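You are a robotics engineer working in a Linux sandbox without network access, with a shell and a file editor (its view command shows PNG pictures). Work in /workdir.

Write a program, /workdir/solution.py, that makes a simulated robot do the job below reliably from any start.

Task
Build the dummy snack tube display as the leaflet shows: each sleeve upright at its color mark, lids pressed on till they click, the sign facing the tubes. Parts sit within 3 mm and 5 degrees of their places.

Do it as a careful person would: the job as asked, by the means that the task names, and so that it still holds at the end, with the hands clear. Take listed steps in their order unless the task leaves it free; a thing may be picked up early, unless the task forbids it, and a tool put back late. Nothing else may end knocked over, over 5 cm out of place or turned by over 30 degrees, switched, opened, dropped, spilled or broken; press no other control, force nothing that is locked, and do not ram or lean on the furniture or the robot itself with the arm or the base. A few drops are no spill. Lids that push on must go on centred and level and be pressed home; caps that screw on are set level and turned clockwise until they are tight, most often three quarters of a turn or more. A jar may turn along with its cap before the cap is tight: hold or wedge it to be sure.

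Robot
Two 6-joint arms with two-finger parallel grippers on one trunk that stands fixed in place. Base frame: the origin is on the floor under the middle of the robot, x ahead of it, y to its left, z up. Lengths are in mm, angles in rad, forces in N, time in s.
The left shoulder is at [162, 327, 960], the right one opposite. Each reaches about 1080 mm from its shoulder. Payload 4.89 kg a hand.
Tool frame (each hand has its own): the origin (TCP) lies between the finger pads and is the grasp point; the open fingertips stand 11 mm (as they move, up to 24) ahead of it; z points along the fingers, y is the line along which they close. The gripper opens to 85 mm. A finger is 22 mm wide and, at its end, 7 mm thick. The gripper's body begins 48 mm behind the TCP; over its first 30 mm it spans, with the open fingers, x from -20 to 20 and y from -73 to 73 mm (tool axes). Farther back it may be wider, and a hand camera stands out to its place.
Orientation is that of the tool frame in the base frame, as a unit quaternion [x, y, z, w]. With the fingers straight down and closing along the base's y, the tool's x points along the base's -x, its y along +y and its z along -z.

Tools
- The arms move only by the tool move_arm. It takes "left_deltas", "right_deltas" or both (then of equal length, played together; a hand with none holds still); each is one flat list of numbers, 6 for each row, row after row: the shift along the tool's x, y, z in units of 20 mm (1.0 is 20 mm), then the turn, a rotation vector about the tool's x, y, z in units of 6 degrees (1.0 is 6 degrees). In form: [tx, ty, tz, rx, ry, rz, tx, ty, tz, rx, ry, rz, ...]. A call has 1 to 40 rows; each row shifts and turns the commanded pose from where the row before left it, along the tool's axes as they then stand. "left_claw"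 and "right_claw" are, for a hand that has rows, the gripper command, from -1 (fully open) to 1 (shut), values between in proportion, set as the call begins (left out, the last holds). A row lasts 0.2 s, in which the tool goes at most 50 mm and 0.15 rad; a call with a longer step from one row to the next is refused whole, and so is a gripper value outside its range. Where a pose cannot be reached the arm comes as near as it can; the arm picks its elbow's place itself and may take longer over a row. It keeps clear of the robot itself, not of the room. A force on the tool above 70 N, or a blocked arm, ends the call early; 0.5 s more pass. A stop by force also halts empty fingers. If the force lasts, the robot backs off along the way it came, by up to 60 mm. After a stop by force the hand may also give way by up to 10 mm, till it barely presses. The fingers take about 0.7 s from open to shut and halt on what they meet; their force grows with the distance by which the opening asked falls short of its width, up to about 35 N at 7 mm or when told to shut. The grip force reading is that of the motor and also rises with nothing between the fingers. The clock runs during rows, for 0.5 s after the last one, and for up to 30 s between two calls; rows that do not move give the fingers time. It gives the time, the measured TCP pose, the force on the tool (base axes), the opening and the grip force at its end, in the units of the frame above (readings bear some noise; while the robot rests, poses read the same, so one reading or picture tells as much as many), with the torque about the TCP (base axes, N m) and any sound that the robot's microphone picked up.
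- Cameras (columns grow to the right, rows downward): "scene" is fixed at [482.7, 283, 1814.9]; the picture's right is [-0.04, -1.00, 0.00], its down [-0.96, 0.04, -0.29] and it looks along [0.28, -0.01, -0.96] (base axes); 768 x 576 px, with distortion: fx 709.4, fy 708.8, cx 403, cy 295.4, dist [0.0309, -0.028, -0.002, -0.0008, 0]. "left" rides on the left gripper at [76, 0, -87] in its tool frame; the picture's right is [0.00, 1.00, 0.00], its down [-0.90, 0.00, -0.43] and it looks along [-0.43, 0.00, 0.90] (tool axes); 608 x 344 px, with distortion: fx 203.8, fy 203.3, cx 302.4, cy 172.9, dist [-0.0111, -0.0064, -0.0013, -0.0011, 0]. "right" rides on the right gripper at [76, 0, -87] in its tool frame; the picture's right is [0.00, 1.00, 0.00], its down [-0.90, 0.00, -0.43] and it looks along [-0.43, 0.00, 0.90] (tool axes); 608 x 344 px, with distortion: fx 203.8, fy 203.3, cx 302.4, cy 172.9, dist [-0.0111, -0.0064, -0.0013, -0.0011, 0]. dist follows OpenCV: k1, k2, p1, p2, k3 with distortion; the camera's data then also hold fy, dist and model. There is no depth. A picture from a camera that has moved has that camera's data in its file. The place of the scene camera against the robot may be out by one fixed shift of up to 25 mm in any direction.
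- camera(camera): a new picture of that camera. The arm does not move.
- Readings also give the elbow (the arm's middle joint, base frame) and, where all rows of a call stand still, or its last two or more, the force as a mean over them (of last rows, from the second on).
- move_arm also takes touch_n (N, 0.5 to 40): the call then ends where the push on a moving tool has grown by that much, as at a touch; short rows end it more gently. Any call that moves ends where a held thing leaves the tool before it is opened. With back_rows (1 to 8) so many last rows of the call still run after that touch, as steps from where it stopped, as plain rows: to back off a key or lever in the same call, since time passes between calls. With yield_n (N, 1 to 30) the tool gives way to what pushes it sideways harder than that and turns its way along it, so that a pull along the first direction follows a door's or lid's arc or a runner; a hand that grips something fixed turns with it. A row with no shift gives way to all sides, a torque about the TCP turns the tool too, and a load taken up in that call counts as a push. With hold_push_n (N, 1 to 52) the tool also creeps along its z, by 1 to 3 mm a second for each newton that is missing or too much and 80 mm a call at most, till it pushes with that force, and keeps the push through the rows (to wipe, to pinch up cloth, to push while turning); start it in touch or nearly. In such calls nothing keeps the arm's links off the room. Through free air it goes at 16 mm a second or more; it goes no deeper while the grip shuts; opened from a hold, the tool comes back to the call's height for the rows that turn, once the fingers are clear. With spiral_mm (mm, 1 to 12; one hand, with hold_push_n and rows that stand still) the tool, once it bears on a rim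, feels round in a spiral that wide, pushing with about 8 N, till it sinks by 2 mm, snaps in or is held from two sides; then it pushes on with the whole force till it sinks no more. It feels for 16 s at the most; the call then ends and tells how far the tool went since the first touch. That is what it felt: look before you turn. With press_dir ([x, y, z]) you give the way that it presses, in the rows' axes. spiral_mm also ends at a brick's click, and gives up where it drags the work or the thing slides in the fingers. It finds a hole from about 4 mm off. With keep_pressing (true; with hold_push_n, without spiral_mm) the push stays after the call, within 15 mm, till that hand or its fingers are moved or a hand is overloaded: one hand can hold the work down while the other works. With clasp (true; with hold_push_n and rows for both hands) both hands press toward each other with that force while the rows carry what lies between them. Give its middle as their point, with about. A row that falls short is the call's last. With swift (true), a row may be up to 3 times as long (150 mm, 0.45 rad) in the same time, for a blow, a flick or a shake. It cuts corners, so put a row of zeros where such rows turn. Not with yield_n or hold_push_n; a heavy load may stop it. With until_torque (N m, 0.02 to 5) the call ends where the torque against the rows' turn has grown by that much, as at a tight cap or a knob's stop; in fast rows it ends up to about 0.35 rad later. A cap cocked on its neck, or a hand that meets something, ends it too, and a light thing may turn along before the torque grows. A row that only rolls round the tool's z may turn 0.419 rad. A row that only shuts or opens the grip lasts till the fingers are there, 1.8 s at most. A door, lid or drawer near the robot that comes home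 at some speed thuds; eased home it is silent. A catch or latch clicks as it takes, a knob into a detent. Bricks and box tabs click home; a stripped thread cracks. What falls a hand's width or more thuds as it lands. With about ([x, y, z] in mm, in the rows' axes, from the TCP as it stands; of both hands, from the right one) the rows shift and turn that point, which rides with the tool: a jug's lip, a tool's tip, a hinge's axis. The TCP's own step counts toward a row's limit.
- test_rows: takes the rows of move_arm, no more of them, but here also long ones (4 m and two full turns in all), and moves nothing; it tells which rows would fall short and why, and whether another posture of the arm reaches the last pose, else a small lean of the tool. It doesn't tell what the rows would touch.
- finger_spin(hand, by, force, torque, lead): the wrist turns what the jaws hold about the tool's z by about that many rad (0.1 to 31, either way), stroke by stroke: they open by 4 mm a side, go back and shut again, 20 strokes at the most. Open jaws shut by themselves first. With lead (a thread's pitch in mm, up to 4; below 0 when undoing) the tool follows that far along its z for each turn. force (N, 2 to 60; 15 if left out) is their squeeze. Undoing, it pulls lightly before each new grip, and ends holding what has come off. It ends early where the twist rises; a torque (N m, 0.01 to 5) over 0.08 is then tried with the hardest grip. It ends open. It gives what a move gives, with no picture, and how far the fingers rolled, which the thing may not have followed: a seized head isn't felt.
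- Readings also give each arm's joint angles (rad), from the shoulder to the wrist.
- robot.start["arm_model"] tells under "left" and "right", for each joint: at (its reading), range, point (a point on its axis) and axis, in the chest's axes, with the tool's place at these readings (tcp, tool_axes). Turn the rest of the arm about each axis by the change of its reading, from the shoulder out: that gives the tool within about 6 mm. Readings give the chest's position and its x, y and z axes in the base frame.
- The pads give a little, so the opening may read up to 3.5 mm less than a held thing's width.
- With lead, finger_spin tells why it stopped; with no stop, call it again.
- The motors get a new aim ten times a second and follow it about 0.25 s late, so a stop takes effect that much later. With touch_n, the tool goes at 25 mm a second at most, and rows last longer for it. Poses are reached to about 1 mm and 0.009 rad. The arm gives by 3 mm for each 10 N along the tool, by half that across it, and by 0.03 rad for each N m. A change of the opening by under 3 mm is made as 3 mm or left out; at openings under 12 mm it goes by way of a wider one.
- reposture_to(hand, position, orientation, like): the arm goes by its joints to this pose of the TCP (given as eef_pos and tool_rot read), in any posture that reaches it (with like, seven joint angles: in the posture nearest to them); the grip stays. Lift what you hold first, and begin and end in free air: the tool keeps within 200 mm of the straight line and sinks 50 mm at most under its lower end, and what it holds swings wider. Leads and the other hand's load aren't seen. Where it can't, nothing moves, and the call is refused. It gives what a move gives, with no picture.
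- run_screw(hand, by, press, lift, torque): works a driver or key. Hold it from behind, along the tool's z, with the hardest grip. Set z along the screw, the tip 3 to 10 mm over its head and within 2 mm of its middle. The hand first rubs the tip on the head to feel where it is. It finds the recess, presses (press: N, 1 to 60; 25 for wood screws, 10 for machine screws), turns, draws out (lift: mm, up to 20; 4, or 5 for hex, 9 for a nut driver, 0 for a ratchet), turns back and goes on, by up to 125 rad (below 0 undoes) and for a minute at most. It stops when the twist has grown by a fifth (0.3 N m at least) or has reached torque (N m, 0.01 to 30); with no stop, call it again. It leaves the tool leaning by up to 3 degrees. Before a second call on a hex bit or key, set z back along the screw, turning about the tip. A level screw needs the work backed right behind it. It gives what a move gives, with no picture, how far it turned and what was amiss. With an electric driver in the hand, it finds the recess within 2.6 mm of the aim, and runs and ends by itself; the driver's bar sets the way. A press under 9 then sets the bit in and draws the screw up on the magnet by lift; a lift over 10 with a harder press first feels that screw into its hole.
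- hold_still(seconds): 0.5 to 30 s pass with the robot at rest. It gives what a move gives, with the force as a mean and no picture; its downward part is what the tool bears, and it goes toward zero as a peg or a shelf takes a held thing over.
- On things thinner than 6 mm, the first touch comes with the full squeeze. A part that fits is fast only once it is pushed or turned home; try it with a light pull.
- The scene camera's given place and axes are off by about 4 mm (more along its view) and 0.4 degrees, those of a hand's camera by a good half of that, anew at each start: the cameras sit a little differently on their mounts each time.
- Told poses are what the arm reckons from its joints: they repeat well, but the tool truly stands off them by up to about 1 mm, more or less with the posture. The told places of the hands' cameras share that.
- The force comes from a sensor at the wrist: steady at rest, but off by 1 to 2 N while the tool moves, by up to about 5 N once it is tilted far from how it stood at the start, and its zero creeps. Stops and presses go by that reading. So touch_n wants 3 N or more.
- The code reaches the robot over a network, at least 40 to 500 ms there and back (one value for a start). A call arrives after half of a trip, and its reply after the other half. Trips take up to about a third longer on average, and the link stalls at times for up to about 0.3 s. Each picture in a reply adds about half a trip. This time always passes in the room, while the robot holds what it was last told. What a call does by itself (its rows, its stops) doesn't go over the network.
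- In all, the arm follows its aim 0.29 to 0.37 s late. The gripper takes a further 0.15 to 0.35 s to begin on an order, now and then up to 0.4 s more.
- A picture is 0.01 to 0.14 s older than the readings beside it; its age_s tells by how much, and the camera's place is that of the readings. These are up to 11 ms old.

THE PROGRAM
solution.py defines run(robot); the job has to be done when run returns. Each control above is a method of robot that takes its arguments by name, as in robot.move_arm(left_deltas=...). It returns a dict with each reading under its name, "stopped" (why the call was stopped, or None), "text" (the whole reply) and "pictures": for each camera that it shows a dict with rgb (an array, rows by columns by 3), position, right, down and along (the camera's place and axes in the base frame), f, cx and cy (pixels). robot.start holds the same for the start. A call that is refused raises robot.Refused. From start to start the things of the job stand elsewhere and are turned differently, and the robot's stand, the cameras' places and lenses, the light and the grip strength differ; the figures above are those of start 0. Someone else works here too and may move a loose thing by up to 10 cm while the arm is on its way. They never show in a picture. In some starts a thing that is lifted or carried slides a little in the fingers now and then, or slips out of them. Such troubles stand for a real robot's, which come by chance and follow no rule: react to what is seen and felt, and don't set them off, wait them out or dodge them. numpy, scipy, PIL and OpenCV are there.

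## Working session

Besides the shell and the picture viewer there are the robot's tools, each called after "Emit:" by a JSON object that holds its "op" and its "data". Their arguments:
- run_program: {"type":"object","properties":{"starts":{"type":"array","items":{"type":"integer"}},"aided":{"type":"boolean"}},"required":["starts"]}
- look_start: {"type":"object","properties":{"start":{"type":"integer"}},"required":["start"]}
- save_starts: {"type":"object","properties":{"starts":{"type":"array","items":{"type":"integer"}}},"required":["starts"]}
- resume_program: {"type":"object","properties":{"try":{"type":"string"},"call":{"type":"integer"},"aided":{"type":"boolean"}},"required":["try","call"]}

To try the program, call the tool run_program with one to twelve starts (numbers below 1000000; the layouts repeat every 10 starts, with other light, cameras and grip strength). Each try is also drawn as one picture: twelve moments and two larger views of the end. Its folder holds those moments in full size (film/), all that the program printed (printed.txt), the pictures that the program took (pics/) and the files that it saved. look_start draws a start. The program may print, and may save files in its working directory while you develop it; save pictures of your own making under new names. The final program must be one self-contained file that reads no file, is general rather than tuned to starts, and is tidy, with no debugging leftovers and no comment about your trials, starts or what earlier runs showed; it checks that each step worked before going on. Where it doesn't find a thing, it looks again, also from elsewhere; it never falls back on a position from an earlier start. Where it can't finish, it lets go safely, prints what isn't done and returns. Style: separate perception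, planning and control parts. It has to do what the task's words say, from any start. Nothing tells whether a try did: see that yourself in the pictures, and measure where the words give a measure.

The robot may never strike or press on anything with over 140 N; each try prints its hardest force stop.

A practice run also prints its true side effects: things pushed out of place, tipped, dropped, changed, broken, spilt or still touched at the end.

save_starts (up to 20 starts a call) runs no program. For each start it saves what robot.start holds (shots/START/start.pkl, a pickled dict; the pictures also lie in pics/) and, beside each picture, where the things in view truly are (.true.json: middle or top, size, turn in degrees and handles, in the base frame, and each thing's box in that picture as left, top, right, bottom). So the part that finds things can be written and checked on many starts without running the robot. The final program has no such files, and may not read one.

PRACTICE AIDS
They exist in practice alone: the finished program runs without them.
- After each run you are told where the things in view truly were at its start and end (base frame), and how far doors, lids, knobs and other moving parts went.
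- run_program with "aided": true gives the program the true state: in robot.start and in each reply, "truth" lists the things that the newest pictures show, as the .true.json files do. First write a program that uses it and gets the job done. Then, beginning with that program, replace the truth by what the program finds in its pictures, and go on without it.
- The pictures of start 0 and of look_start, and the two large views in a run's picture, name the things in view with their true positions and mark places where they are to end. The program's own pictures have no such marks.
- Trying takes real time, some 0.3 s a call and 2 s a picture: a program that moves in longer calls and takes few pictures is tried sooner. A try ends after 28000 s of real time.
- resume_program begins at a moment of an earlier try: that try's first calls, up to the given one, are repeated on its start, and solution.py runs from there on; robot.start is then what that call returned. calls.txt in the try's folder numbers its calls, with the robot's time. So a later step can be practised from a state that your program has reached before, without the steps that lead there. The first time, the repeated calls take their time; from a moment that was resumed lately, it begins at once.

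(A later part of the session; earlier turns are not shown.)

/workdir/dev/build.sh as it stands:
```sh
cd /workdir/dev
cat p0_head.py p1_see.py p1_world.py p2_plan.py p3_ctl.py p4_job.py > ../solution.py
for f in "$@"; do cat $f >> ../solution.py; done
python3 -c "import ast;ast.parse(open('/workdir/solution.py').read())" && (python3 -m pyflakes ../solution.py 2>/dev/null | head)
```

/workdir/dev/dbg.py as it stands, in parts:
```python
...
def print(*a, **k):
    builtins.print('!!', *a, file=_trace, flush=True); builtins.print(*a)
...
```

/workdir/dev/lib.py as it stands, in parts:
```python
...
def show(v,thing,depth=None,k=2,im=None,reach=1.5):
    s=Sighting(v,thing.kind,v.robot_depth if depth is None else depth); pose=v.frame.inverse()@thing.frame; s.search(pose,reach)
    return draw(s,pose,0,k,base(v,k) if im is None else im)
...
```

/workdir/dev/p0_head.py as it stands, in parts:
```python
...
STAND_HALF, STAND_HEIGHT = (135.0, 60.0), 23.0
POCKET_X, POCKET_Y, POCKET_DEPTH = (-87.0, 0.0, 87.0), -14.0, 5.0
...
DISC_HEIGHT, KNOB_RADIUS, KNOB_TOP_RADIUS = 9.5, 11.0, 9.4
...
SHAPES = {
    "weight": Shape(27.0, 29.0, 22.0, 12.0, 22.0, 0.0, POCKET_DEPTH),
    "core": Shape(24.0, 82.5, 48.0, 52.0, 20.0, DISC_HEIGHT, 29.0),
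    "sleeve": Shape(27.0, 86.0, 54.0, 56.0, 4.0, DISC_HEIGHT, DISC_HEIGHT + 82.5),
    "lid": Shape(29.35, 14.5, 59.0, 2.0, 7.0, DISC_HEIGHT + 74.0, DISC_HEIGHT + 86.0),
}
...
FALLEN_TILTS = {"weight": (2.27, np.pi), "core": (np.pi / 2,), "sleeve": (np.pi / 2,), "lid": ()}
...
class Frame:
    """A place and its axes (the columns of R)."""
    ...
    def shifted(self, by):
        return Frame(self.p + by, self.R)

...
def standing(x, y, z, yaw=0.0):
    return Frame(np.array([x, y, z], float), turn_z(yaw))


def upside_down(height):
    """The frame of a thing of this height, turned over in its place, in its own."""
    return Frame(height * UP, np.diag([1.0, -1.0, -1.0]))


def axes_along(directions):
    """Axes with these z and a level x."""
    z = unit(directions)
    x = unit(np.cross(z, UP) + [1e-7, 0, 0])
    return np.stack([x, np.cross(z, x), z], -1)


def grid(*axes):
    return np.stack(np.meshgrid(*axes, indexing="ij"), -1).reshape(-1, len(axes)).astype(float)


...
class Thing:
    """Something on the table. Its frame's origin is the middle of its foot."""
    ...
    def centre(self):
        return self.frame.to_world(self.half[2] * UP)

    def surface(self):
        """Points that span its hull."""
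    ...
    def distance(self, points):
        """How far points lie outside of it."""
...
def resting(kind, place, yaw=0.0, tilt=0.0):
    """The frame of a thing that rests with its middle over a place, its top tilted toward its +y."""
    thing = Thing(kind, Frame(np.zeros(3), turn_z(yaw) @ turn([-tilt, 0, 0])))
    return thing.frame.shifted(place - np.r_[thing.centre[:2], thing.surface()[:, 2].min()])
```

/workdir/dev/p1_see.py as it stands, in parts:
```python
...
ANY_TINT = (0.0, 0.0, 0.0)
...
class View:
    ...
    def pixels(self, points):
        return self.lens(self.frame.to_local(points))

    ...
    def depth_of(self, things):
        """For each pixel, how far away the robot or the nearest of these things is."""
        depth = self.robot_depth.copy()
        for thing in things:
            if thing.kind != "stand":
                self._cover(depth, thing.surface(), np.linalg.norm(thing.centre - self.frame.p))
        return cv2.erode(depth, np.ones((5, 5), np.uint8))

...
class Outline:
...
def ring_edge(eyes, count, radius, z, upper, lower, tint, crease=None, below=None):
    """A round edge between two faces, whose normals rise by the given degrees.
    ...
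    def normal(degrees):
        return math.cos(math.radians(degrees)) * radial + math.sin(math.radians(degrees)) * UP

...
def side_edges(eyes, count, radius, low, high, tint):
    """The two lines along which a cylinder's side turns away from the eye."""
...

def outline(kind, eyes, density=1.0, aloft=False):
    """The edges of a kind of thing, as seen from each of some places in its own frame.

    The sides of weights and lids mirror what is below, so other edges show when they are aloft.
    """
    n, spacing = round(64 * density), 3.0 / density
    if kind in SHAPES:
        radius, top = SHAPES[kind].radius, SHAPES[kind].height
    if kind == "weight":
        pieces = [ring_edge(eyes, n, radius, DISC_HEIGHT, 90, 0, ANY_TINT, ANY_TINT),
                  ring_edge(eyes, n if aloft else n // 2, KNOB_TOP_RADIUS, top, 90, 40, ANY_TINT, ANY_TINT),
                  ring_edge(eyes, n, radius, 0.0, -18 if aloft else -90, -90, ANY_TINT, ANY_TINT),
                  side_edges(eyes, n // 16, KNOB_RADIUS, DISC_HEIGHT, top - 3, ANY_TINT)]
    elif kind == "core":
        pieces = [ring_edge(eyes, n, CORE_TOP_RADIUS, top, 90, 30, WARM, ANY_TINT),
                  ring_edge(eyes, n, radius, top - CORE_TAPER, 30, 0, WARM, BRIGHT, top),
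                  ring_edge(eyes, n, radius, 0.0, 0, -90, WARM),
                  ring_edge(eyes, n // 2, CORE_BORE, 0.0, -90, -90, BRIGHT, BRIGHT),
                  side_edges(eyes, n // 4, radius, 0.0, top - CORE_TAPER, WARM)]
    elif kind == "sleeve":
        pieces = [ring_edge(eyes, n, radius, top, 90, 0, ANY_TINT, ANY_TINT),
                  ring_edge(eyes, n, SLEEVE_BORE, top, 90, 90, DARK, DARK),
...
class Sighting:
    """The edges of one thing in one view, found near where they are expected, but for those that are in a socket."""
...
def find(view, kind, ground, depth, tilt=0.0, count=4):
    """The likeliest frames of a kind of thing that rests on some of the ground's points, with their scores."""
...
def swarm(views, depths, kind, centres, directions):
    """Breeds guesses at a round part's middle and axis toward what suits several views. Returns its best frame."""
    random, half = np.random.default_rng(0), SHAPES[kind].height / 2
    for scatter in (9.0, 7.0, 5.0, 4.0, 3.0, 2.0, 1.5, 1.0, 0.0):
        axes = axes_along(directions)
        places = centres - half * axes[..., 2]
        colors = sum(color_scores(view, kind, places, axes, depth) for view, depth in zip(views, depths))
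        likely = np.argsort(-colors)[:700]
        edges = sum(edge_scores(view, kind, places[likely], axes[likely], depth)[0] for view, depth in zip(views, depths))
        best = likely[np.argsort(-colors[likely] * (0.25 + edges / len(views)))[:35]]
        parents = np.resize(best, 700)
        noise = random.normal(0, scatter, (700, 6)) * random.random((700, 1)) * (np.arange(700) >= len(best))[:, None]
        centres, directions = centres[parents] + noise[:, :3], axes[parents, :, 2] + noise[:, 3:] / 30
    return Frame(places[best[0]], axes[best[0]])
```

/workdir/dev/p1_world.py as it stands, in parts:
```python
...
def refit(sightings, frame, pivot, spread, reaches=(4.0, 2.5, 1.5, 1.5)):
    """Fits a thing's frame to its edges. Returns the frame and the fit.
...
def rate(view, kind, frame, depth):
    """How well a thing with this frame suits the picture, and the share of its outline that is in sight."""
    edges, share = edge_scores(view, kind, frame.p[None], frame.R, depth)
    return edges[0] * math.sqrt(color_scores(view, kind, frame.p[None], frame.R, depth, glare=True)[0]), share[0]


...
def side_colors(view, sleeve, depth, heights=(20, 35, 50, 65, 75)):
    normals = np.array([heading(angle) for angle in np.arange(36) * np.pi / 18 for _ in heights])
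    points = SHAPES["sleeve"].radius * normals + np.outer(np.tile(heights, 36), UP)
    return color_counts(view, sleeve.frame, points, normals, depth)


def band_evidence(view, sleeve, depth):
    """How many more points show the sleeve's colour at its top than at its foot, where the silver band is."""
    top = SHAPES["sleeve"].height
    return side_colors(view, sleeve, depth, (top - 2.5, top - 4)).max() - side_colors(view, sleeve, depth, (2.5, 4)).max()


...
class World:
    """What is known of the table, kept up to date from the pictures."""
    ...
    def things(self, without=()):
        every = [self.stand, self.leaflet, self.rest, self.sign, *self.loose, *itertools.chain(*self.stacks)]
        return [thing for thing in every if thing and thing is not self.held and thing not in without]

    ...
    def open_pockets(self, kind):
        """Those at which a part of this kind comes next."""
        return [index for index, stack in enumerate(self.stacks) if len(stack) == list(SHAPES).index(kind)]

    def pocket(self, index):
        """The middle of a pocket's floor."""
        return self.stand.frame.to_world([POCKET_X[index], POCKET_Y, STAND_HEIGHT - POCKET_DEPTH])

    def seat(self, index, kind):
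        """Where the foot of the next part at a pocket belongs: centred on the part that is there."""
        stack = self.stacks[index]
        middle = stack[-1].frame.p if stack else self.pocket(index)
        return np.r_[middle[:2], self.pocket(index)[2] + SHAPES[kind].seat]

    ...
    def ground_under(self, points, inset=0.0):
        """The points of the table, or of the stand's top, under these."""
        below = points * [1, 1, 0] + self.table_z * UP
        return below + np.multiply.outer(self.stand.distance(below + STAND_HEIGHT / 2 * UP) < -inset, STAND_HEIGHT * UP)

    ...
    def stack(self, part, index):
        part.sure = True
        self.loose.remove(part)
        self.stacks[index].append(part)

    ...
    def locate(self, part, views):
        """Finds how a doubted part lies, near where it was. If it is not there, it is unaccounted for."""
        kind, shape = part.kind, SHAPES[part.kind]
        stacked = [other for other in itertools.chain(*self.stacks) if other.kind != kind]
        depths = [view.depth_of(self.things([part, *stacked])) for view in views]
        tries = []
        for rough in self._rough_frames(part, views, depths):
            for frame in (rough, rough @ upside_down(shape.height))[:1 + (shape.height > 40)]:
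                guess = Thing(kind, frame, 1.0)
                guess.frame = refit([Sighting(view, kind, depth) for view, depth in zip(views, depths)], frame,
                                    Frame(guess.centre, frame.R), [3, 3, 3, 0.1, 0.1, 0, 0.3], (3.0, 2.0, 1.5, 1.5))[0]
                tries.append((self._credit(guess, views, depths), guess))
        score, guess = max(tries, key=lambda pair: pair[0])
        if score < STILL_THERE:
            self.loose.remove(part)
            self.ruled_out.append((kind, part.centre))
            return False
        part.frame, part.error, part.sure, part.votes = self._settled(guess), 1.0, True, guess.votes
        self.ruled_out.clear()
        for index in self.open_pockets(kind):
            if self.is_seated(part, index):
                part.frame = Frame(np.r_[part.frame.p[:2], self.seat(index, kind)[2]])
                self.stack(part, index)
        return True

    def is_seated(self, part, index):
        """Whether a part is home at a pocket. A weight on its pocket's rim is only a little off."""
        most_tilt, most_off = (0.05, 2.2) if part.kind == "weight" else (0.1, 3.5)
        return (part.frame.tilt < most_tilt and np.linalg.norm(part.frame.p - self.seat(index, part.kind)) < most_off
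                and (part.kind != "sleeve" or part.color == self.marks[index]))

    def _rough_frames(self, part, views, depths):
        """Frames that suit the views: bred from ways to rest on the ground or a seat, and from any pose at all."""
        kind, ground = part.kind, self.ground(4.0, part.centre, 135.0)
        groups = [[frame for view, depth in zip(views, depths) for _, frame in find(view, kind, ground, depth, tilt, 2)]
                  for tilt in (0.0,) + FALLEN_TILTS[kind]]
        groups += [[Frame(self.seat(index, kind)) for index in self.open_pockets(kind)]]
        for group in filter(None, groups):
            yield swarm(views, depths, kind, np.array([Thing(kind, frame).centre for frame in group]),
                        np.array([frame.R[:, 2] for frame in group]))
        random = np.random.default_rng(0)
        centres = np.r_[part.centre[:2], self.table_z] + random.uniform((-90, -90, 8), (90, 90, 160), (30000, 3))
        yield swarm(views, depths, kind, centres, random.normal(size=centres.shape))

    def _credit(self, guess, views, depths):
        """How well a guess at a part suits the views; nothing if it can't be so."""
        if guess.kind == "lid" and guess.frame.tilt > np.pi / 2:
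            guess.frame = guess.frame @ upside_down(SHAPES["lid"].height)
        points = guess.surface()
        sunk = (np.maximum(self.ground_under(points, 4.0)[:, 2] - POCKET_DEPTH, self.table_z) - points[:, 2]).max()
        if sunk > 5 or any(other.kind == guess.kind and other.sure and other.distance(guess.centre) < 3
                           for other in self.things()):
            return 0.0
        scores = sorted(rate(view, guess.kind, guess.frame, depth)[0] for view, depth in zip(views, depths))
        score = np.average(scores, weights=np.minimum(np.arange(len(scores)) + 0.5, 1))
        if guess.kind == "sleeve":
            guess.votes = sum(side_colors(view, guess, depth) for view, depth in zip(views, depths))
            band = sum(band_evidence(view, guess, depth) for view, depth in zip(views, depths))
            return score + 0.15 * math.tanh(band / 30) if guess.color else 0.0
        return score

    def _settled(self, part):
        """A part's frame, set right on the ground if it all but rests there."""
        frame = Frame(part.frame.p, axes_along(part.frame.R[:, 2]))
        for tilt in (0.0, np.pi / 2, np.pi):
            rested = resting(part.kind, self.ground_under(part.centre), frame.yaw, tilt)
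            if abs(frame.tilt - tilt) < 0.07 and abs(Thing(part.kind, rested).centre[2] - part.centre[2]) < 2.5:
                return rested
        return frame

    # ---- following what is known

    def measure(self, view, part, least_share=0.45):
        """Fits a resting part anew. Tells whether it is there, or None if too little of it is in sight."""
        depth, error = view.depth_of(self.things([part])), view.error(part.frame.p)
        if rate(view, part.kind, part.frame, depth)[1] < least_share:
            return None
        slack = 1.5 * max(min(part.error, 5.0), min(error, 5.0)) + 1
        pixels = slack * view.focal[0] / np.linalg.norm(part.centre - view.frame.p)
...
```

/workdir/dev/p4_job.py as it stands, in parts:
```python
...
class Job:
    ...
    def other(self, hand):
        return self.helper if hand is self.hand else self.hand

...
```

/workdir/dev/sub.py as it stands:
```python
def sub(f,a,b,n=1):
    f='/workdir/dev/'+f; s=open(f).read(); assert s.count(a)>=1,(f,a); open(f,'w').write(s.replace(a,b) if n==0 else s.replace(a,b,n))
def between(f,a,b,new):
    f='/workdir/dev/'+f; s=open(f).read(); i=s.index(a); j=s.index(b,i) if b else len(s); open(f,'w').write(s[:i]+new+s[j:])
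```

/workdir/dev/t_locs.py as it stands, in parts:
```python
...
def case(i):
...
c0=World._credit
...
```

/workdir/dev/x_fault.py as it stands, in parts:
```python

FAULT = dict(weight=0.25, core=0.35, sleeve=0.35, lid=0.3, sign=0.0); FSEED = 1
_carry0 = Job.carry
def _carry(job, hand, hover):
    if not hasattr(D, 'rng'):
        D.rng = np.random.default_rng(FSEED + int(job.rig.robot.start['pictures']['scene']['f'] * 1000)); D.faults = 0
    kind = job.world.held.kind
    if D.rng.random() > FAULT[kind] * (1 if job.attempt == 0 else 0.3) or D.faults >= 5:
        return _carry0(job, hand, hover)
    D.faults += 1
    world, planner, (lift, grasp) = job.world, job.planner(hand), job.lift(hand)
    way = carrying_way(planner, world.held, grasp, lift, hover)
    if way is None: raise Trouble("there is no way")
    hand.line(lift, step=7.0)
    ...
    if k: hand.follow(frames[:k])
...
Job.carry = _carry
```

```bash
cd /workdir/dev; cat sub.py; cat > /tmp/e.py <<'E'
from sub import *
sub('p1_see.py', "likely = np.argsort(-colors)[:700]", "likely = np.argsort(-colors)[:3000]")
between('p1_world.py', "    def _rough_frames(self, part, views, depths):", "    # ---- following what is known", '''    def _rough_frames(self, part, views, depths):
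        """Frames that suit the views: bred from ways to rest, to be seated or to lean, and from any pose at all."""
        kind, ground = part.kind, self.ground(4.0, part.centre, 135.0)
        groups = [[frame for view, depth in zip(views, depths) for _, frame in find(view, kind, ground, depth, tilt, 2)]
                  for tilt in (0.0,) + FALLEN_TILTS[kind]]
        groups += [[Frame(self.seat(index, kind)) for index in self.open_pockets(kind)],
                   [frame for frame in leaning(kind, self.stand) if math.dist(frame.p[:2], part.centre[:2]) < 150]]
        for group in filter(None, groups):
            yield swarm(views, depths, kind, np.array([Thing(kind, frame).centre for frame in group]),
                        np.array([frame.R[:, 2] for frame in group]))
        random = np.random.default_rng(0)
        centres = np.r_[part.centre[:2], self.table_z] + random.uniform((-90, -90, 8), (90, 90, 160), (30000, 3))
        yield swarm(views, depths, kind, centres, random.normal(size=centres.shape))

    def _credit(self, guess, views, depths):
        """How well a guess at a part suits the views; nothing if it can't be so.

        Glare may wash out an upright part in one of the views. Any other pose has to suit them all.
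        """
        if guess.kind == "lid" and guess.frame.tilt > np.pi / 2:
            guess.frame = guess.frame @ upside_down(SHAPES["lid"].height)
        points = guess.surface()
        sunk = (np.maximum(self.ground_under(points, 4.0)[:, 2] - POCKET_DEPTH, self.table_z) - points[:, 2]).max()
        if sunk > (3.5 if guess.kind == "weight" else 5) or any(
                other.kind == guess.kind and other.sure and other.distance(guess.centre) < 3 for other in self.things()):
            return 0.0
        scores, shares = np.array(sorted(rate(view, guess.kind, guess.frame, depth) for view, depth in zip(views, depths))).T
        score = np.average(scores, weights=np.minimum(np.arange(len(scores)) + 0.5, 1))
        if guess.frame.tilt > 0.2:
            score = (scores[shares > 0.6] + 0.15).min(initial=score)
        if guess.kind == "sleeve":
            guess.votes = sum(side_colors(view, guess, depth) for view, depth in zip(views, depths))
            band = sum(band_evidence(view, guess, depth) for view, depth in zip(views, depths))
            return score + 0.15 * math.tanh(band / 30) if guess.color else 0.0
        return score

    def _settled(self, part, views, depths):
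        """A part's frame, set right on the ground if the views agree with that."""
        kind, frame = part.kind, Frame(part.frame.p, axes_along(part.frame.R[:, 2]))
        for tilt in (0.0, np.pi / 2, np.pi):
            rested = Thing(kind, resting(kind, self.ground_under(part.centre), frame.yaw, tilt))
            askew, gap = abs(frame.tilt - tilt), np.linalg.norm(rested.centre - part.centre)
            if askew < 0.15 and gap < 7:
                rested.frame = refit([Sighting(view, kind, depth) for view, depth in zip(views, depths)], rested.frame,
                                     Frame(rested.centre), [4, 4, 0, 0, 0, 0.1 * math.sin(tilt), 0.3])[0]
                poorer = self._credit(part, views, depths) - self._credit(rested, views, depths)
                if poorer < 0.05 or askew < 0.07 and gap < 2.5:
                    return rested.frame
        return frame

''')
between('p1_world.py', "        part.frame, part.error, part.sure, part.votes = self._settled(guess)", "    def is_seated(self, part, index):", '''        part.error, part.sure, part.votes = 1.0, True, guess.votes
        self.ruled_out.clear()
        for index in self.open_pockets(kind):
            if self.is_seated(guess, index):
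                part.frame = Frame(np.r_[guess.frame.p[:2], self.seat(index, kind)[2]])
                self.stack(part, index)
                return True
        part.frame = self._settled(guess, views, depths)
        return True

''')
open('p0_head.py','a').write('''

def leaning(kind, stand):
    """The frames in which a round part may rest on the table and lean on one of the stand's sides."""
    wall = grid([0], np.arange(-70, 70), np.linspace(0, STAND_HEIGHT, 12))
    for tilt in np.radians(np.arange(-165, 166, 10)):
        part = Thing(kind, resting(kind, np.zeros(3), 0.0, tilt))
        touch = wall[part.distance(wall) < 0.5, 1].min()
        for quarter, (along, across) in enumerate([STAND_HALF, STAND_HALF[::-1]] * 2):
            side = stand.frame @ standing(0, 0, 0, quarter * np.pi / 2)
            yield from (side @ part.frame.shifted((x, across - touch, 0)) for x in np.arange(-along, along + 1, 5))
''')
E
python3 /tmp/e.py 2>&1 || PYTHONPATH=. python3 /tmp/e.py; cd ..; export OMP_NUM_THREADS=1 OPENBLAS_NUM_THREADS=1; python3 dev/t_locs.py 4 13 17 19 20 77 78 79 80 81 82 84 86 87 89
```

```text
def sub(f,a,b,n=1):
    f='/workdir/dev/'+f; s=open(f).read(); assert s.count(a)>=1,(f,a); open(f,'w').write(s.replace(a,b) if n==0 else s.replace(a,b,n))
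def between(f,a,b,new):
    f='/workdir/dev/'+f; s=open(f).read(); i=s.index(a); j=s.index(b,i) if b else len(s); open(f,'w').write(s[:i]+new+s[j:])
Traceback (most recent call last):
  File "/tmp/e.py", line 1, in <module>
    from sub import *
ModuleNotFoundError: No module named 'sub'
4 021_start30 core ok 0.69 0.65/1.0 0.69/0.8 0.71/0.7 err[ 1.1 -0.6  0.3] t0/0  9s
13 021_start31 weight MISS 0.31 0.74/1.0 0.16/1.0 0.57/1.0 err[ -0.3   0.  -17.8] t179/0  12s
17 021_start33 weight MISS 0.25 0.10/1.0 0.30/1.0 0.70/0.7 err[  1.4  -1.2 -18. ] t178/0  14s
19 021_start33 weight MISS 0.39 0.24/1.0 0.40/1.0 0.70/0.6 err[  1.5  -1.4 -17.2] t176/0  12s
20 021_start33 weight ok 0.55 0.36/1.0 0.64/1.0 0.54/1.0 err[ 1.1 -0.7  0.8] t0/0 stacked 11s
77 036_start50 weight ok 0.48 0.33/1.0 0.55/1.0 0.60/1.0 err[-0.3 -0.6 -0.3] t38/37  10s
78 036_start50 weight ok 0.59 0.58/1.0 0.59/1.0 0.59/1.0 err[-0.3 -0.4  0.1] t38/37  9s
79 036_start50 weight MISS 0.39 0.29/1.0 0.31/1.0 0.53/1.0 err[-35.4 -40.4  29.1] t86/37  10s
80 036_start50 weight gone 0.17 0.02/1.0 0.59/1.0 0.69/1.0 err[ -92.2 -174.4   10.4] t180/37  11s
81 036_start50 weight gone 0.30 0.16/1.0 0.15/1.0 0.58/1.0 err[ -86.9 -197.1   16. ] t132/37  11s
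82 036_start50 weight gone 0.27 0.35/1.0 0.63/1.0 0.12/1.0 err[ -97.4 -199.2   15.4] t127/37  11s
84 036_start50 weight ok 0.47 0.35/1.0 0.44/1.0 0.55/1.0 err[-0.2 -0.6 -0.5] t38/37  11s
86 036_start51 core ok 0.88 0.86/0.7 0.87/0.7 0.90/0.7 err[ 1.1 -1.   1.2] t90/90  7s
87 036_start51 core ok 0.86 0.85/0.7 0.86/0.7 0.87/0.7 err[ 1.  -1.   1.2] t90/90  7s
89 036_start51 core ok 0.65 0.53/1.0 0.74/0.7 0.62/0.6 err[ 0.2 -2.   1.2] t90/90  7s
```

```bash
cd /workdir; cat > dev/t_case.py <<'E'
exec(open('/workdir/dev/t_locs.py').read().split("if __name__")[0])
rows=[]
for i in map(int,sys.argv[1:]):
    w,views,part,T=case(i); G=[]
    def cr(s,g,v,d):
        o=c0(s,g,v,d); G.append((o,g)); print(f"{o:.2f}", g.centre, g.frame.R[:, 2], np.round([rate(a, g.kind, g.frame, b)[0] for a, b in zip(v, d)], 2)); return o
    World._credit=cr; print(i,[(t['centre'],t['tilt']) for t in T]); w.locate(part,views)
    g=min(G,key=lambda g:min(np.linalg.norm(g[1].centre-t['centre']) for t in T))[1]
    ims=[]
    for v in views:
        im=show(v,g,k=4); c=np.clip((v.pixels(g.centre)*4).astype(int),180,np.array(im.shape[1::-1])-180); ims.append(im[c[1]-180:c[1]+180,c[0]-180:c[0]+180])
    rows.append(np.hstack(ims))
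cv2.imwrite('/workdir/tmp/m.png',np.vstack(rows))
E
python3 dev/t_case.py 79 77
```

```text
79 [([884.0, 377.0, 767.0], 37)]
0.00 [790.74 379.13 767.27] [-0.03  0.01  1.  ] [0.53 0.39 0.43]
0.26 [824.33 302.92 790.72] [-0.8  -0.03 -0.6 ] [0.8  0.11 0.17]
0.28 [801.34 331.79 777.98] [ 0.04  0.05 -1.  ] [0.13 0.29 0.37]
0.00 [790.69 379.13 767.3 ] [-0.03  0.01  1.  ] [0.52 0.39 0.41]
0.39 [883.87 376.04 766.42] [0.61 0.02 0.79] [0.29 0.31 0.53]
0.00 [859.98 269.64 749.49] [1.   0.04 0.05] [0.27 0.79 0.82]
77 [([884.0, 377.0, 767.0], 37)]
0.00 [790.78 379.45 767.86] [-0.03  0.02  1.  ] [0.49 0.41 0.43]
0.26 [812.78 402.43 782.5 ] [ 0.03 -0.72 -0.7 ] [0.11 0.77 0.39]
0.00 [871.98 375.93 751.19] [-0.62 -0.02 -0.79] [0.31 0.53 0.53]
0.00 [790.77 379.46 767.86] [-0.03  0.02  1.  ] [0.5  0.41 0.43]
0.48 [883.73 376.4  766.65] [0.61 0.02 0.79] [0.33 0.55 0.6 ]
0.00 [854.84 285.73 751.19] [ 0.97  0.04 -0.26] [0.19 0.65 0.79]
```

View /workdir/tmp/m.png

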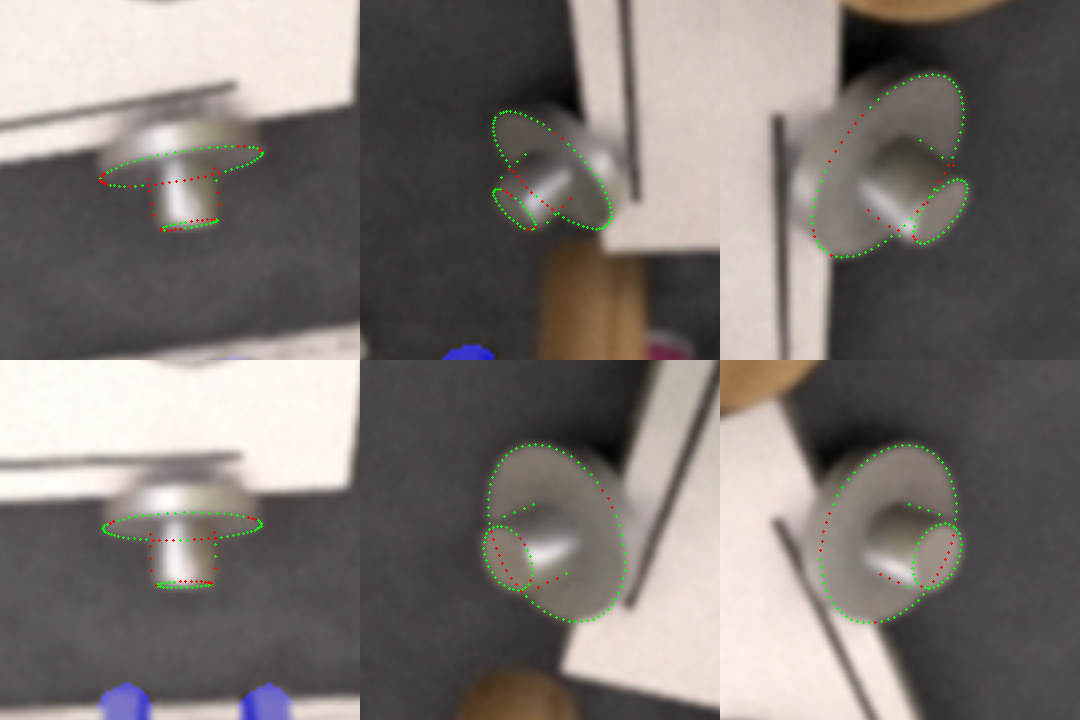

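```bash
cd /workdir/dev; export PYTHONPATH=/workdir/dev OMP_NUM_THREADS=1 OPENBLAS_NUM_THREADS=1; cat > /tmp/e.py <<'E'
from sub import *
sub('p1_see.py', "def outline(kind, eyes, density=1.0, aloft=False):", '''def unless_behind(eyes, piece, radius, low, high):
    """An edge without those points that a cylinder about the axis hides."""
    points = piece[0]
    rays = eyes[:, None] - points
    shares = [np.maximum((z - points[..., 2]) / (rays[..., 2] + 1e-6), 0) for z in (low, high)]
    enters, leaves = np.minimum(*shares), np.maximum(*shares)
    nearest = np.clip(-(points * rays)[..., :2].sum(-1) / ((rays[..., :2] ** 2).sum(-1) + 1e-6), enters, leaves)
    passes = np.linalg.norm((points + nearest[..., None] * rays)[..., :2], axis=-1) < radius
    return piece[:4] + (piece[4] & ~(passes & (leaves > 0)),)


def outline(kind, eyes, density=1.0, aloft=False):''')
between('p1_see.py', '''        pieces = [ring_edge(eyes, n, radius, DISC_HEIGHT, 90, 0''', '''    elif kind == "core":''', '''        knob = [ring_edge(eyes, n if aloft else n // 2, KNOB_TOP_RADIUS, top, 90, 40, ANY_TINT, ANY_TINT),
                side_edges(eyes, n // 16, KNOB_RADIUS, DISC_HEIGHT, top - 3, ANY_TINT)]
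        rim = ring_edge(eyes, n, radius, DISC_HEIGHT, 90, 0, ANY_TINT, ANY_TINT)
        pieces = [unless_behind(eyes, piece, radius, 0.0, DISC_HEIGHT) for piece in knob]
        pieces += [unless_behind(eyes, rim, KNOB_RADIUS, DISC_HEIGHT, top),
                   ring_edge(eyes, n, radius, 0.0, -18 if aloft else -90, -90, ANY_TINT, ANY_TINT)]
''')
E
cd ..; cat dev/t_find.py | head -30; cat dev/t_held.py | head -40; (python3 dev/t_held.py 2>&1 | tail -12)
```

```text
exec(open('/workdir/dev/lib.py').read())
import time
def ground(step):
    g=grid(np.arange(300,1300,step),np.arange(-1200,1200,step),[740]); return g[np.minimum(np.hypot(g[:,0]-60,g[:,1]-420),np.hypot(g[:,0]-60,g[:,1]+420))<1200]
ims=[]
import os; NK=int(os.environ.get('NK',7))
for s in map(int,sys.argv[1:]):
    st=pickle.load(open(f'/workdir/shots/{s}/start.pkl','rb')); v=View(st['pictures']['scene']); T=truth_things(json.load(open(f'/workdir/shots/{s}/pics/000_scene.true.json'))['things'])
    known=[]; line=f'{s}: '; t0=time.time(); im=v.rgb[:,:,::-1].astype(np.uint8).copy(); shift=np.zeros(3)
    for kind,step,tilt in (('stand',8,0),('leaflet',12,LEAFLET_LEAN),('rest',7,0),('lid',4,0),('sleeve',4,0),('core',4,0),('weight',4,0))[:NK]:
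        F=find(v,kind,ground(step),v.depth_of(known),tilt,4 if kind not in SHAPES else 6); line+=f' | {kind[:3]} '
        for i,(sc,f) in enumerate(F[:2 if kind not in SHAPES else 5]):
            tt=[t for t in T if t.kind==(kind if kind!='rest' else 'sign')]
            if kind=='stand' and i==0: shift=f.p-tt[0].frame.p
            d=min([np.linalg.norm((t.frame.p+shift-f.p)[:2]) for t in tt],default=0)
            ang=np.degrees(wrap(f.yaw-tt[0].frame.yaw)) if kind in('stand','rest') and tt else 0
            line+=f"{sc*100:.0f}{'' if d<22 else 'x'}{'' if abs(ang)<3 or d>22 else f'({ang:.0f})'} "
            if i<(1 if kind not in SHAPES else 3):
                th=Thing(kind,f); cv2.polylines(im,[cv2.convexHull(v.pixels(th.surface()).astype(np.int32))],True,(0,0,255))
                if kind in('leaflet',): known.append(th)
                if kind=='rest': known.append(Thing('sign',f.shifted(5*UP))); cv2.polylines(im,[cv2.convexHull(v.pixels(known[-1].surface()).astype(np.int32))],True,(0,255,0))
    print(line,f'{time.time()-t0:.1f}s'); ims.append(im)
mont(ims[:6],3,'/workdir/tmp/m.png',.8)
exec(open('/workdir/dev/lib.py').read())
from multiprocessing import Pool
import time
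H=pickle.load(open('/workdir/tmp/held.pkl','rb'))
def one(a):
    k,n=a; o=H[k]; e=o['e']; w=restore(e)
    for t in w.things()+[w.held]: t.sure=True
    w,v=wview(e,w); tool=ktcp(e); ref=o['grip']; res=[]
    rng=np.random.default_rng(k)
    for j in range(n):
        g=ref
        if j:
            ang=rng.uniform(0,2*np.pi); d=rng.uniform(2,8); rot=np.radians(rng.uniform(-10,10))*(rng.random()<.6)
            g=ref.turned([0,rot,0],np.array([0,0,8.])).shifted(d*np.array([np.cos(ang),0,np.sin(ang)]))
        w.grip=g; t=time.process_time(); ok=w.measure_held(v,tool)
        res.append((o['id'],o['kind'],j,ok,w.grip is g,w.grip.p-ref.p,np.degrees(Rotation.from_matrix(w.grip.R@ref.R.T).as_rotvec()[1]),time.process_time()-t))
    return res
def test(kinds=SHAPES,n=3,every=1,verbose=8):
    ks=[k for k,o in enumerate(H) if o['kind'] in kinds and np.linalg.norm(o['slid'])<1.8 and np.linalg.norm(o['off'])<2 and abs(o['tilt']-o['tool_tilt'])<1.6 and not (o['id'].startswith('012_start20') and int(o['id'].split(':')[1])>60)][::every]
    with Pool(2) as p: R=[r for rs in p.map(one,[(k,n) for k in ks]) for r in rs]
    for kind in kinds:
        for pert in (0,1):
            S=[r for r in R if r[1]==kind and bool(r[2])==pert]
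            if not S: continue
            bad=[r for r in S if not r[3] or abs(r[5][0])>1.5 or abs(r[5][2])>2.5 or abs(r[6])>2]
            G=np.array([np.r_[r[5],r[6]] for r in S if not any(r is b for b in bad)])
            print(kind,'perturbed' if pert else 'same',f'n{len(S)} bad {len(bad)} kept {sum(r[4] for r in S)} mean',G.mean(0),'sd',G.std(0),f't{np.mean([r[7] for r in S]):.2f}')
            for r in bad[:verbose]: print('    ',r[0],r[2],r[3],r[5],round(r[6],1))
if __name__=='__main__': test(sys.argv[1:] or SHAPES,every=2)
Traceback (most recent call last):
  File "/workdir/dev/t_held.py", line 1, in <module>
    exec(open('/workdir/dev/lib.py').read())
    ~~~~^^^^^^^^^^^^^^^^^^^^^^^^^^^^^^^^^^^^
  File "<string>", line 3, in <module>
  File "/workdir/dev/logs.py", line 1, in <module>
    import pickle,cv2,numpy as np,sys,glob
ModuleNotFoundError: No module named 'cv2'
```

```bash
cd /workdir; export OMP_NUM_THREADS=1 OPENBLAS_NUM_THREADS=1; python3 dev/t_held.py weight 2>&1 | tail -12; (cd dev; python3 - < /tmp/e.py); echo after; python3 dev/t_held.py weight 2>&1 | tail -12; python3 dev/t_locs.py 13 17 19 20 30 33 77 78 79 80 81 82 83 84
```

```text
weight same n56 bad 1 kept 55 mean [0. 0. 0. 0.] sd [0. 0. 0. 0.] t0.38
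     017_start27:27 0 True [-1.57  0.07  1.59] 0.0
weight perturbed n112 bad 10 kept 3 mean [-0.07  0.    0.1   0.33] sd [0.41 0.06 0.6  0.49] t0.56
     012_start21:19 2 True [ 0.05 -0.04  0.27] 2.3
     013_start20:21 2 True [-2.18  0.   -0.42] 0.0
     013_start21:20 1 True [ 0.34 -0.09 -0.01] 2.9
     017_start26:27 1 True [-1.48  0.04 -3.38] -8.5
     017_start26:27 2 True [-2.23  0.    2.62] -1.9
     017_start27:27 1 True [-1.76  0.08  1.89] 0.0
     017_start27:27 2 True [-2.48  0.08  2.26] -2.4
     018_start25:19 1 True [ 3.38  0.   -4.07] 1.2
after
weight same n56 bad 1 kept 55 mean [0. 0. 0. 0.] sd [0. 0. 0. 0.] t0.45
     017_start27:27 0 True [-1.57  0.06  1.59] 0.0
weight perturbed n112 bad 10 kept 2 mean [-0.07  0.   -0.02  0.18] sd [0.41 0.05 0.63 0.58] t0.65
     012_start20:19 2 True [-0.56 -0.04 -0.57] -2.1
     013_start20:21 2 True [-2.18  0.   -0.42] 0.0
     017_start23:19 1 True [0.43 0.08 0.31] 2.2
     017_start26:27 1 True [-1.48  0.04 -3.38] -8.5
     017_start27:27 1 True [-1.76  0.08  1.89] 0.0
     017_start27:27 2 True [-2.5   0.08  2.29] -2.4
     018_start25:19 1 True [ 3.1  -0.02 -3.62] 1.3
     018_start25:19 2 True [ 1.04 -0.03  1.73] -11.0
13 021_start31 weight MISS 0.14 0.25/1.0 -0.01/0.8 0.56/1.0 err[ -0.3   0.  -17.8] t179/0  14s
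17 021_start33 weight ok 0.42 0.14/1.0 0.62/1.0 0.37/1.0 err[ 1.1 -0.7  0.8] t0/0 stacked 15s
19 021_start33 weight MISS 0.29 0.14/1.0 0.38/0.9 0.26/0.5 err[  1.5  -1.4 -17.2] t176/0  13s
20 021_start33 weight ok 0.54 0.37/1.0 0.62/1.0 0.55/1.0 err[ 1.1 -0.7  0.8] t0/0 stacked 14s
30 021_start33 weight ok 0.46 0.21/1.0 0.56/1.0 0.49/1.0 err[ 1.8 -0.6  0.9] t0/0 stacked 13s
33 021_start35 weight ok 0.46 0.24/1.0 0.66/1.0 0.38/1.0 err[ 0.1 -0.9  0.5] t0/0 stacked 15s
77 036_start50 weight ok 0.58 0.43/1.0 0.61/1.0 0.65/1.0 err[-0.3 -0.6 -0.4] t38/37  12s
78 036_start50 weight ok 0.64 0.58/1.0 0.67/1.0 0.64/1.0 err[-0.3 -0.4  0.1] t37/37  11s
79 036_start50 weight ok 0.50 0.41/1.0 0.42/1.0 0.62/1.0 err[-0.1 -0.9 -0.6] t38/37  12s
80 036_start50 weight gone 0.18 0.03/1.0 0.62/1.0 0.68/1.0 err[ -92.2 -174.4   10.4] t180/37  12s
81 036_start50 weight gone 0.24 0.09/1.0 0.58/1.0 0.54/1.0 err[ -86.9 -197.1   16. ] t132/37  12s
82 036_start50 weight gone 0.27 0.69/1.0 0.12/1.0 0.31/1.0 err[ -97.4 -199.2   15.4] t127/37  12s
83 036_start50 weight gone 0.28 0.23/1.0 0.13/1.0 0.59/1.0 err[ -69.8 -153.4   15.2] t146/37  12s
84 036_start50 weight ok 0.54 0.42/1.0 0.54/1.0 0.61/1.0 err[-0.3 -0.6 -0.4] t38/37  11s
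```

```bash
cd /workdir; python3 dev/t_case.py 13 19
```

```text
13 [([774.0, 335.0, 772.0], 0)]
0.00 [773.84 334.64 770.28] [ 0.01 -0.06  1.  ] [0.37 0.71 0.49]
0.12 [860.79 251.8  774.24] [-0.56  0.49 -0.67] [ 0.64 -0.03  0.87]
0.00 [709.04 391.66 751.5 ] [ 0.12 -0.03 -0.99] [0.8  0.3  0.52]
0.00 [773.82 334.63 770.27] [ 0.01 -0.06  1.  ] [0.37 0.7  0.49]
0.14 [860.55 228.9  772.06] [ 0.55 -0.5   0.66] [ 0.25 -0.01  0.56]
0.00 [774.64 335.96 754.33] [ 0.02  0.03 -1.  ] [0.45 0.74 0.61]
19 [([837.0, 446.0, 772.0], 0)]
0.00 [837.94 444.9  770.16] [ 0.   -0.04  1.  ] [0.24 0.72 0.43]
0.29 [848.16 335.13 785.16] [-0.07  0.67 -0.74] [0.14 0.38 0.26]
0.00 [838.53 447.46 754.61] [ 0.04  0.08 -1.  ] [0.38 0.72 0.55]
0.00 [838.01 444.87 770.13] [ 0.   -0.04  1.  ] [0.24 0.71 0.42]
0.00 [913.71 385.23 749.48] [ 1.   -0.01  0.02] [0.08 0.59 0.51]
0.00 [901.44 506.84 750.88] [ 1.   -0.01  0.01] [0.29 0.23 0.79]
```

View /workdir/tmp/m.png

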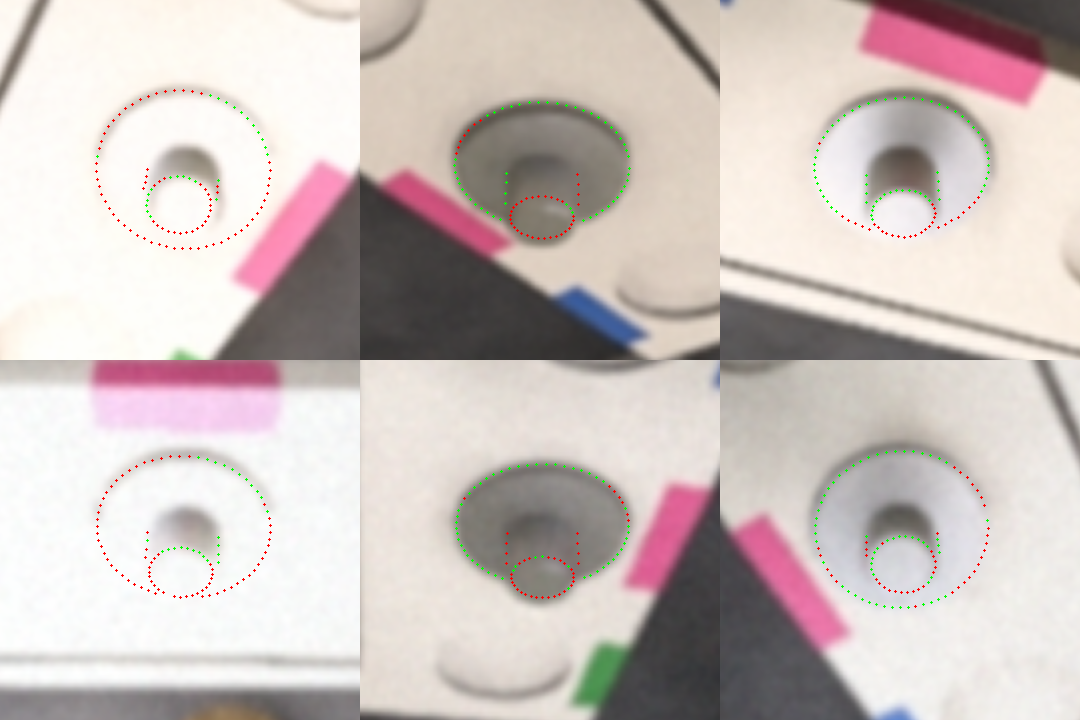

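```bash
cd /workdir; cat > /tmp/t.py <<'E'
exec(open('/workdir/dev/t_locs.py').read().split("if __name__")[0])
R={}
for i in range(len(C)):
    w,views,part,T=case(i); kind=part.kind
    stacked=[o for o in itertools.chain(*w.stacks) if o.kind!=kind]; depths=[v.depth_of(w.things([part,*stacked])) for v in views]
    for k in w.open_pockets(kind):
        g=Thing(kind,Frame(w.seat(k,kind)))
        if np.linalg.norm((g.centre-part.centre)[:2])>150: continue
        sl=0.5 if kind=='weight' else 1.
        g.frame=refit([Sighting(v,kind,d) for v,d in zip(views,depths)],g.frame,Frame(g.centre),[sl,sl,0,0,0,0,.3],(2.,1.5))[0]
        d=min([np.linalg.norm(g.centre-t['centre']) for t in T],default=99)
        R.setdefault((kind,'full' if d<3 else 'near' if d<15 else 'empty'),[]).append(round(w._credit(g,views,depths),2))
for k,v in sorted(R.items()): print(k,' '.join(map(str,sorted(v))))
E
python3 /tmp/t.py
```

```text
('core', 'empty') -0.01 -0.0 0.01 0.01 0.02 0.02 0.02 0.04 0.05 0.06 0.07 0.07 0.13
('core', 'full') 0.59 0.61 0.72
('lid', 'empty') 0.0 0.0 0.06 0.1
('lid', 'full') 0.84
('sleeve', 'empty') 0.0 0.0 0.0 0.0 0.0 0.0 0.0 0.0 0.0 0.0 0.0 0.0 0.0 0.0 0.0 0.0 0.0 0.0 0.0 0.0 0.0 0.0 0.0 0.0 0.0 0.0 0.0 0.0 0.0 0.0
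('sleeve', 'full') 0.71
('weight', 'empty') -0.0 0.1 0.23 0.23 0.24 0.25 0.25 0.27 0.27 0.27 0.28 0.28 0.28 0.28 0.29 0.29 0.29 0.29 0.29 0.29 0.3 0.3 0.3 0.3 0.31 0.31 0.31 0.31 0.31 0.31 0.32 0.32 0.32 0.32 0.32 0.33 0.33 0.33 0.34 0.34 0.35 0.35 0.35 0.36 0.36 0.36 0.37 0.37 0.37 0.38 0.38 0.39 0.41 0.43 0.43
('weight', 'full') 0.44 0.45 0.46 0.47 0.47 0.48 0.48 0.48 0.49 0.5 0.5 0.51 0.51 0.52 0.54 0.55 0.55 0.55 0.55 0.55 0.58 0.58 0.58 0.59 0.59 0.6 0.64
```

```bash
cd /workdir/dev; export OMP_NUM_THREADS=1 OPENBLAS_NUM_THREADS=1; python3 - <<'E'
from sub import *
between('p1_world.py', '''        """Whether a part is home at a pocket. A weight on''', "    def _rough_frames", '''        """Whether a part is home at a pocket. A weight on the pocket's rim is only a little higher, at one side."""
        off = part.frame.p - self.seat(index, part.kind)
        highest = off[2] + SHAPES[part.kind].radius * math.sin(part.frame.tilt)
        return (part.upright and np.linalg.norm(off) < 3.5 and (part.kind != "weight" or highest < 2.6)
                and (part.kind != "sleeve" or part.color == self.marks[index]))

''')
between('p1_world.py', '''        if sunk > (3.5 if guess.kind''', "        scores, shares = np.array", '''        seated = any(self.is_seated(guess, index) for index in self.open_pockets(guess.kind))
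        known = any(other.kind == guess.kind and other.sure and other.distance(guess.centre) < 3 for other in self.things())
        if known or not seated and sunk > (3.5 if guess.kind == "weight" else 5):
            return 0.0
''')
E
cd ..; (python3 dev/t_locs.py > tmp/locs1.txt 2>&1 &) ; sleep 575; wc -l tmp/locs1.txt
```

```text
120 tmp/locs1.txt
```

```bash
cd /workdir; sleep 10; awk '{print $3,$4}' tmp/locs1.txt | sort | uniq -c; grep -v -e ' ok ' -e 'sleeve gone' tmp/locs1.txt | cut -c1-130; diff <(grep stacked tmp/locs0.txt | cut -d' ' -f1) <(grep stacked tmp/locs1.txt | cut -d' ' -f1); cat dev/resume.py; cat dev/sumry.sh
```

```text
      1 core gone
     17 core ok
      6 lid ok
      8 sleeve gone
     27 sleeve ok
      4 weight gone
     58 weight ok
80 036_start50 weight gone 0.18 0.03/1.0 0.62/1.0 0.68/1.0 err[ -92.2 -174.4   10.4] t180/37  12s
81 036_start50 weight gone 0.24 0.09/1.0 0.58/1.0 0.54/1.0 err[ -86.9 -197.1   16. ] t132/37  12s
82 036_start50 weight gone 0.27 0.69/1.0 0.12/1.0 0.31/1.0 err[ -97.4 -199.2   15.4] t127/37  12s
83 036_start50 weight gone 0.28 0.23/1.0 0.13/1.0 0.59/1.0 err[ -69.8 -153.4   15.2] t146/37  13s
85 036_start51 core gone 0.11 0.39/1.0 0.06/1.0 -0.04/1.0 err[-177.4  -48.8   90. ] t0/90  6s
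4a5,6
> 10
> 11
5a8
> 13
7a11
> 17
8a13,14
> 19
> 20
import sys,pickle,glob,os
d=sorted(glob.glob(f'/workdir/runs/{sys.argv[1]}*'))[0]; S=pickle.load(open(d+'/steps.pkl','rb'))
s=S[int(sys.argv[2])] if sys.argv[2].lstrip('-').isdigit() else [s for s in S if s[1] and sys.argv[2] in s[1]][0]
os.system('sh /workdir/dev/build.sh dbg.py '+' '.join(sys.argv[3:]))
open('/workdir/solution.py','a').write(f'\nRESUME = {s!r}\n'); print('try',os.path.basename(d),'call',s[0],s[1])
cd /workdir/runs; for d in $1_*; do echo "== $d $(tail -1 $d/printed.txt)"; grep -E "^!!" $d/trace.txt | grep -v "display is built" | cut -c4-150 | uniq -c | head -${2:-12}; grep -E "true sign in slot" $d/trace.txt | tail -1;  grep sign_lean $d/trace.txt | tail -1; done
```

```bash
cd /workdir/dev; sh build.sh dbg.py x_fault.py
```

```text
(no output)
```

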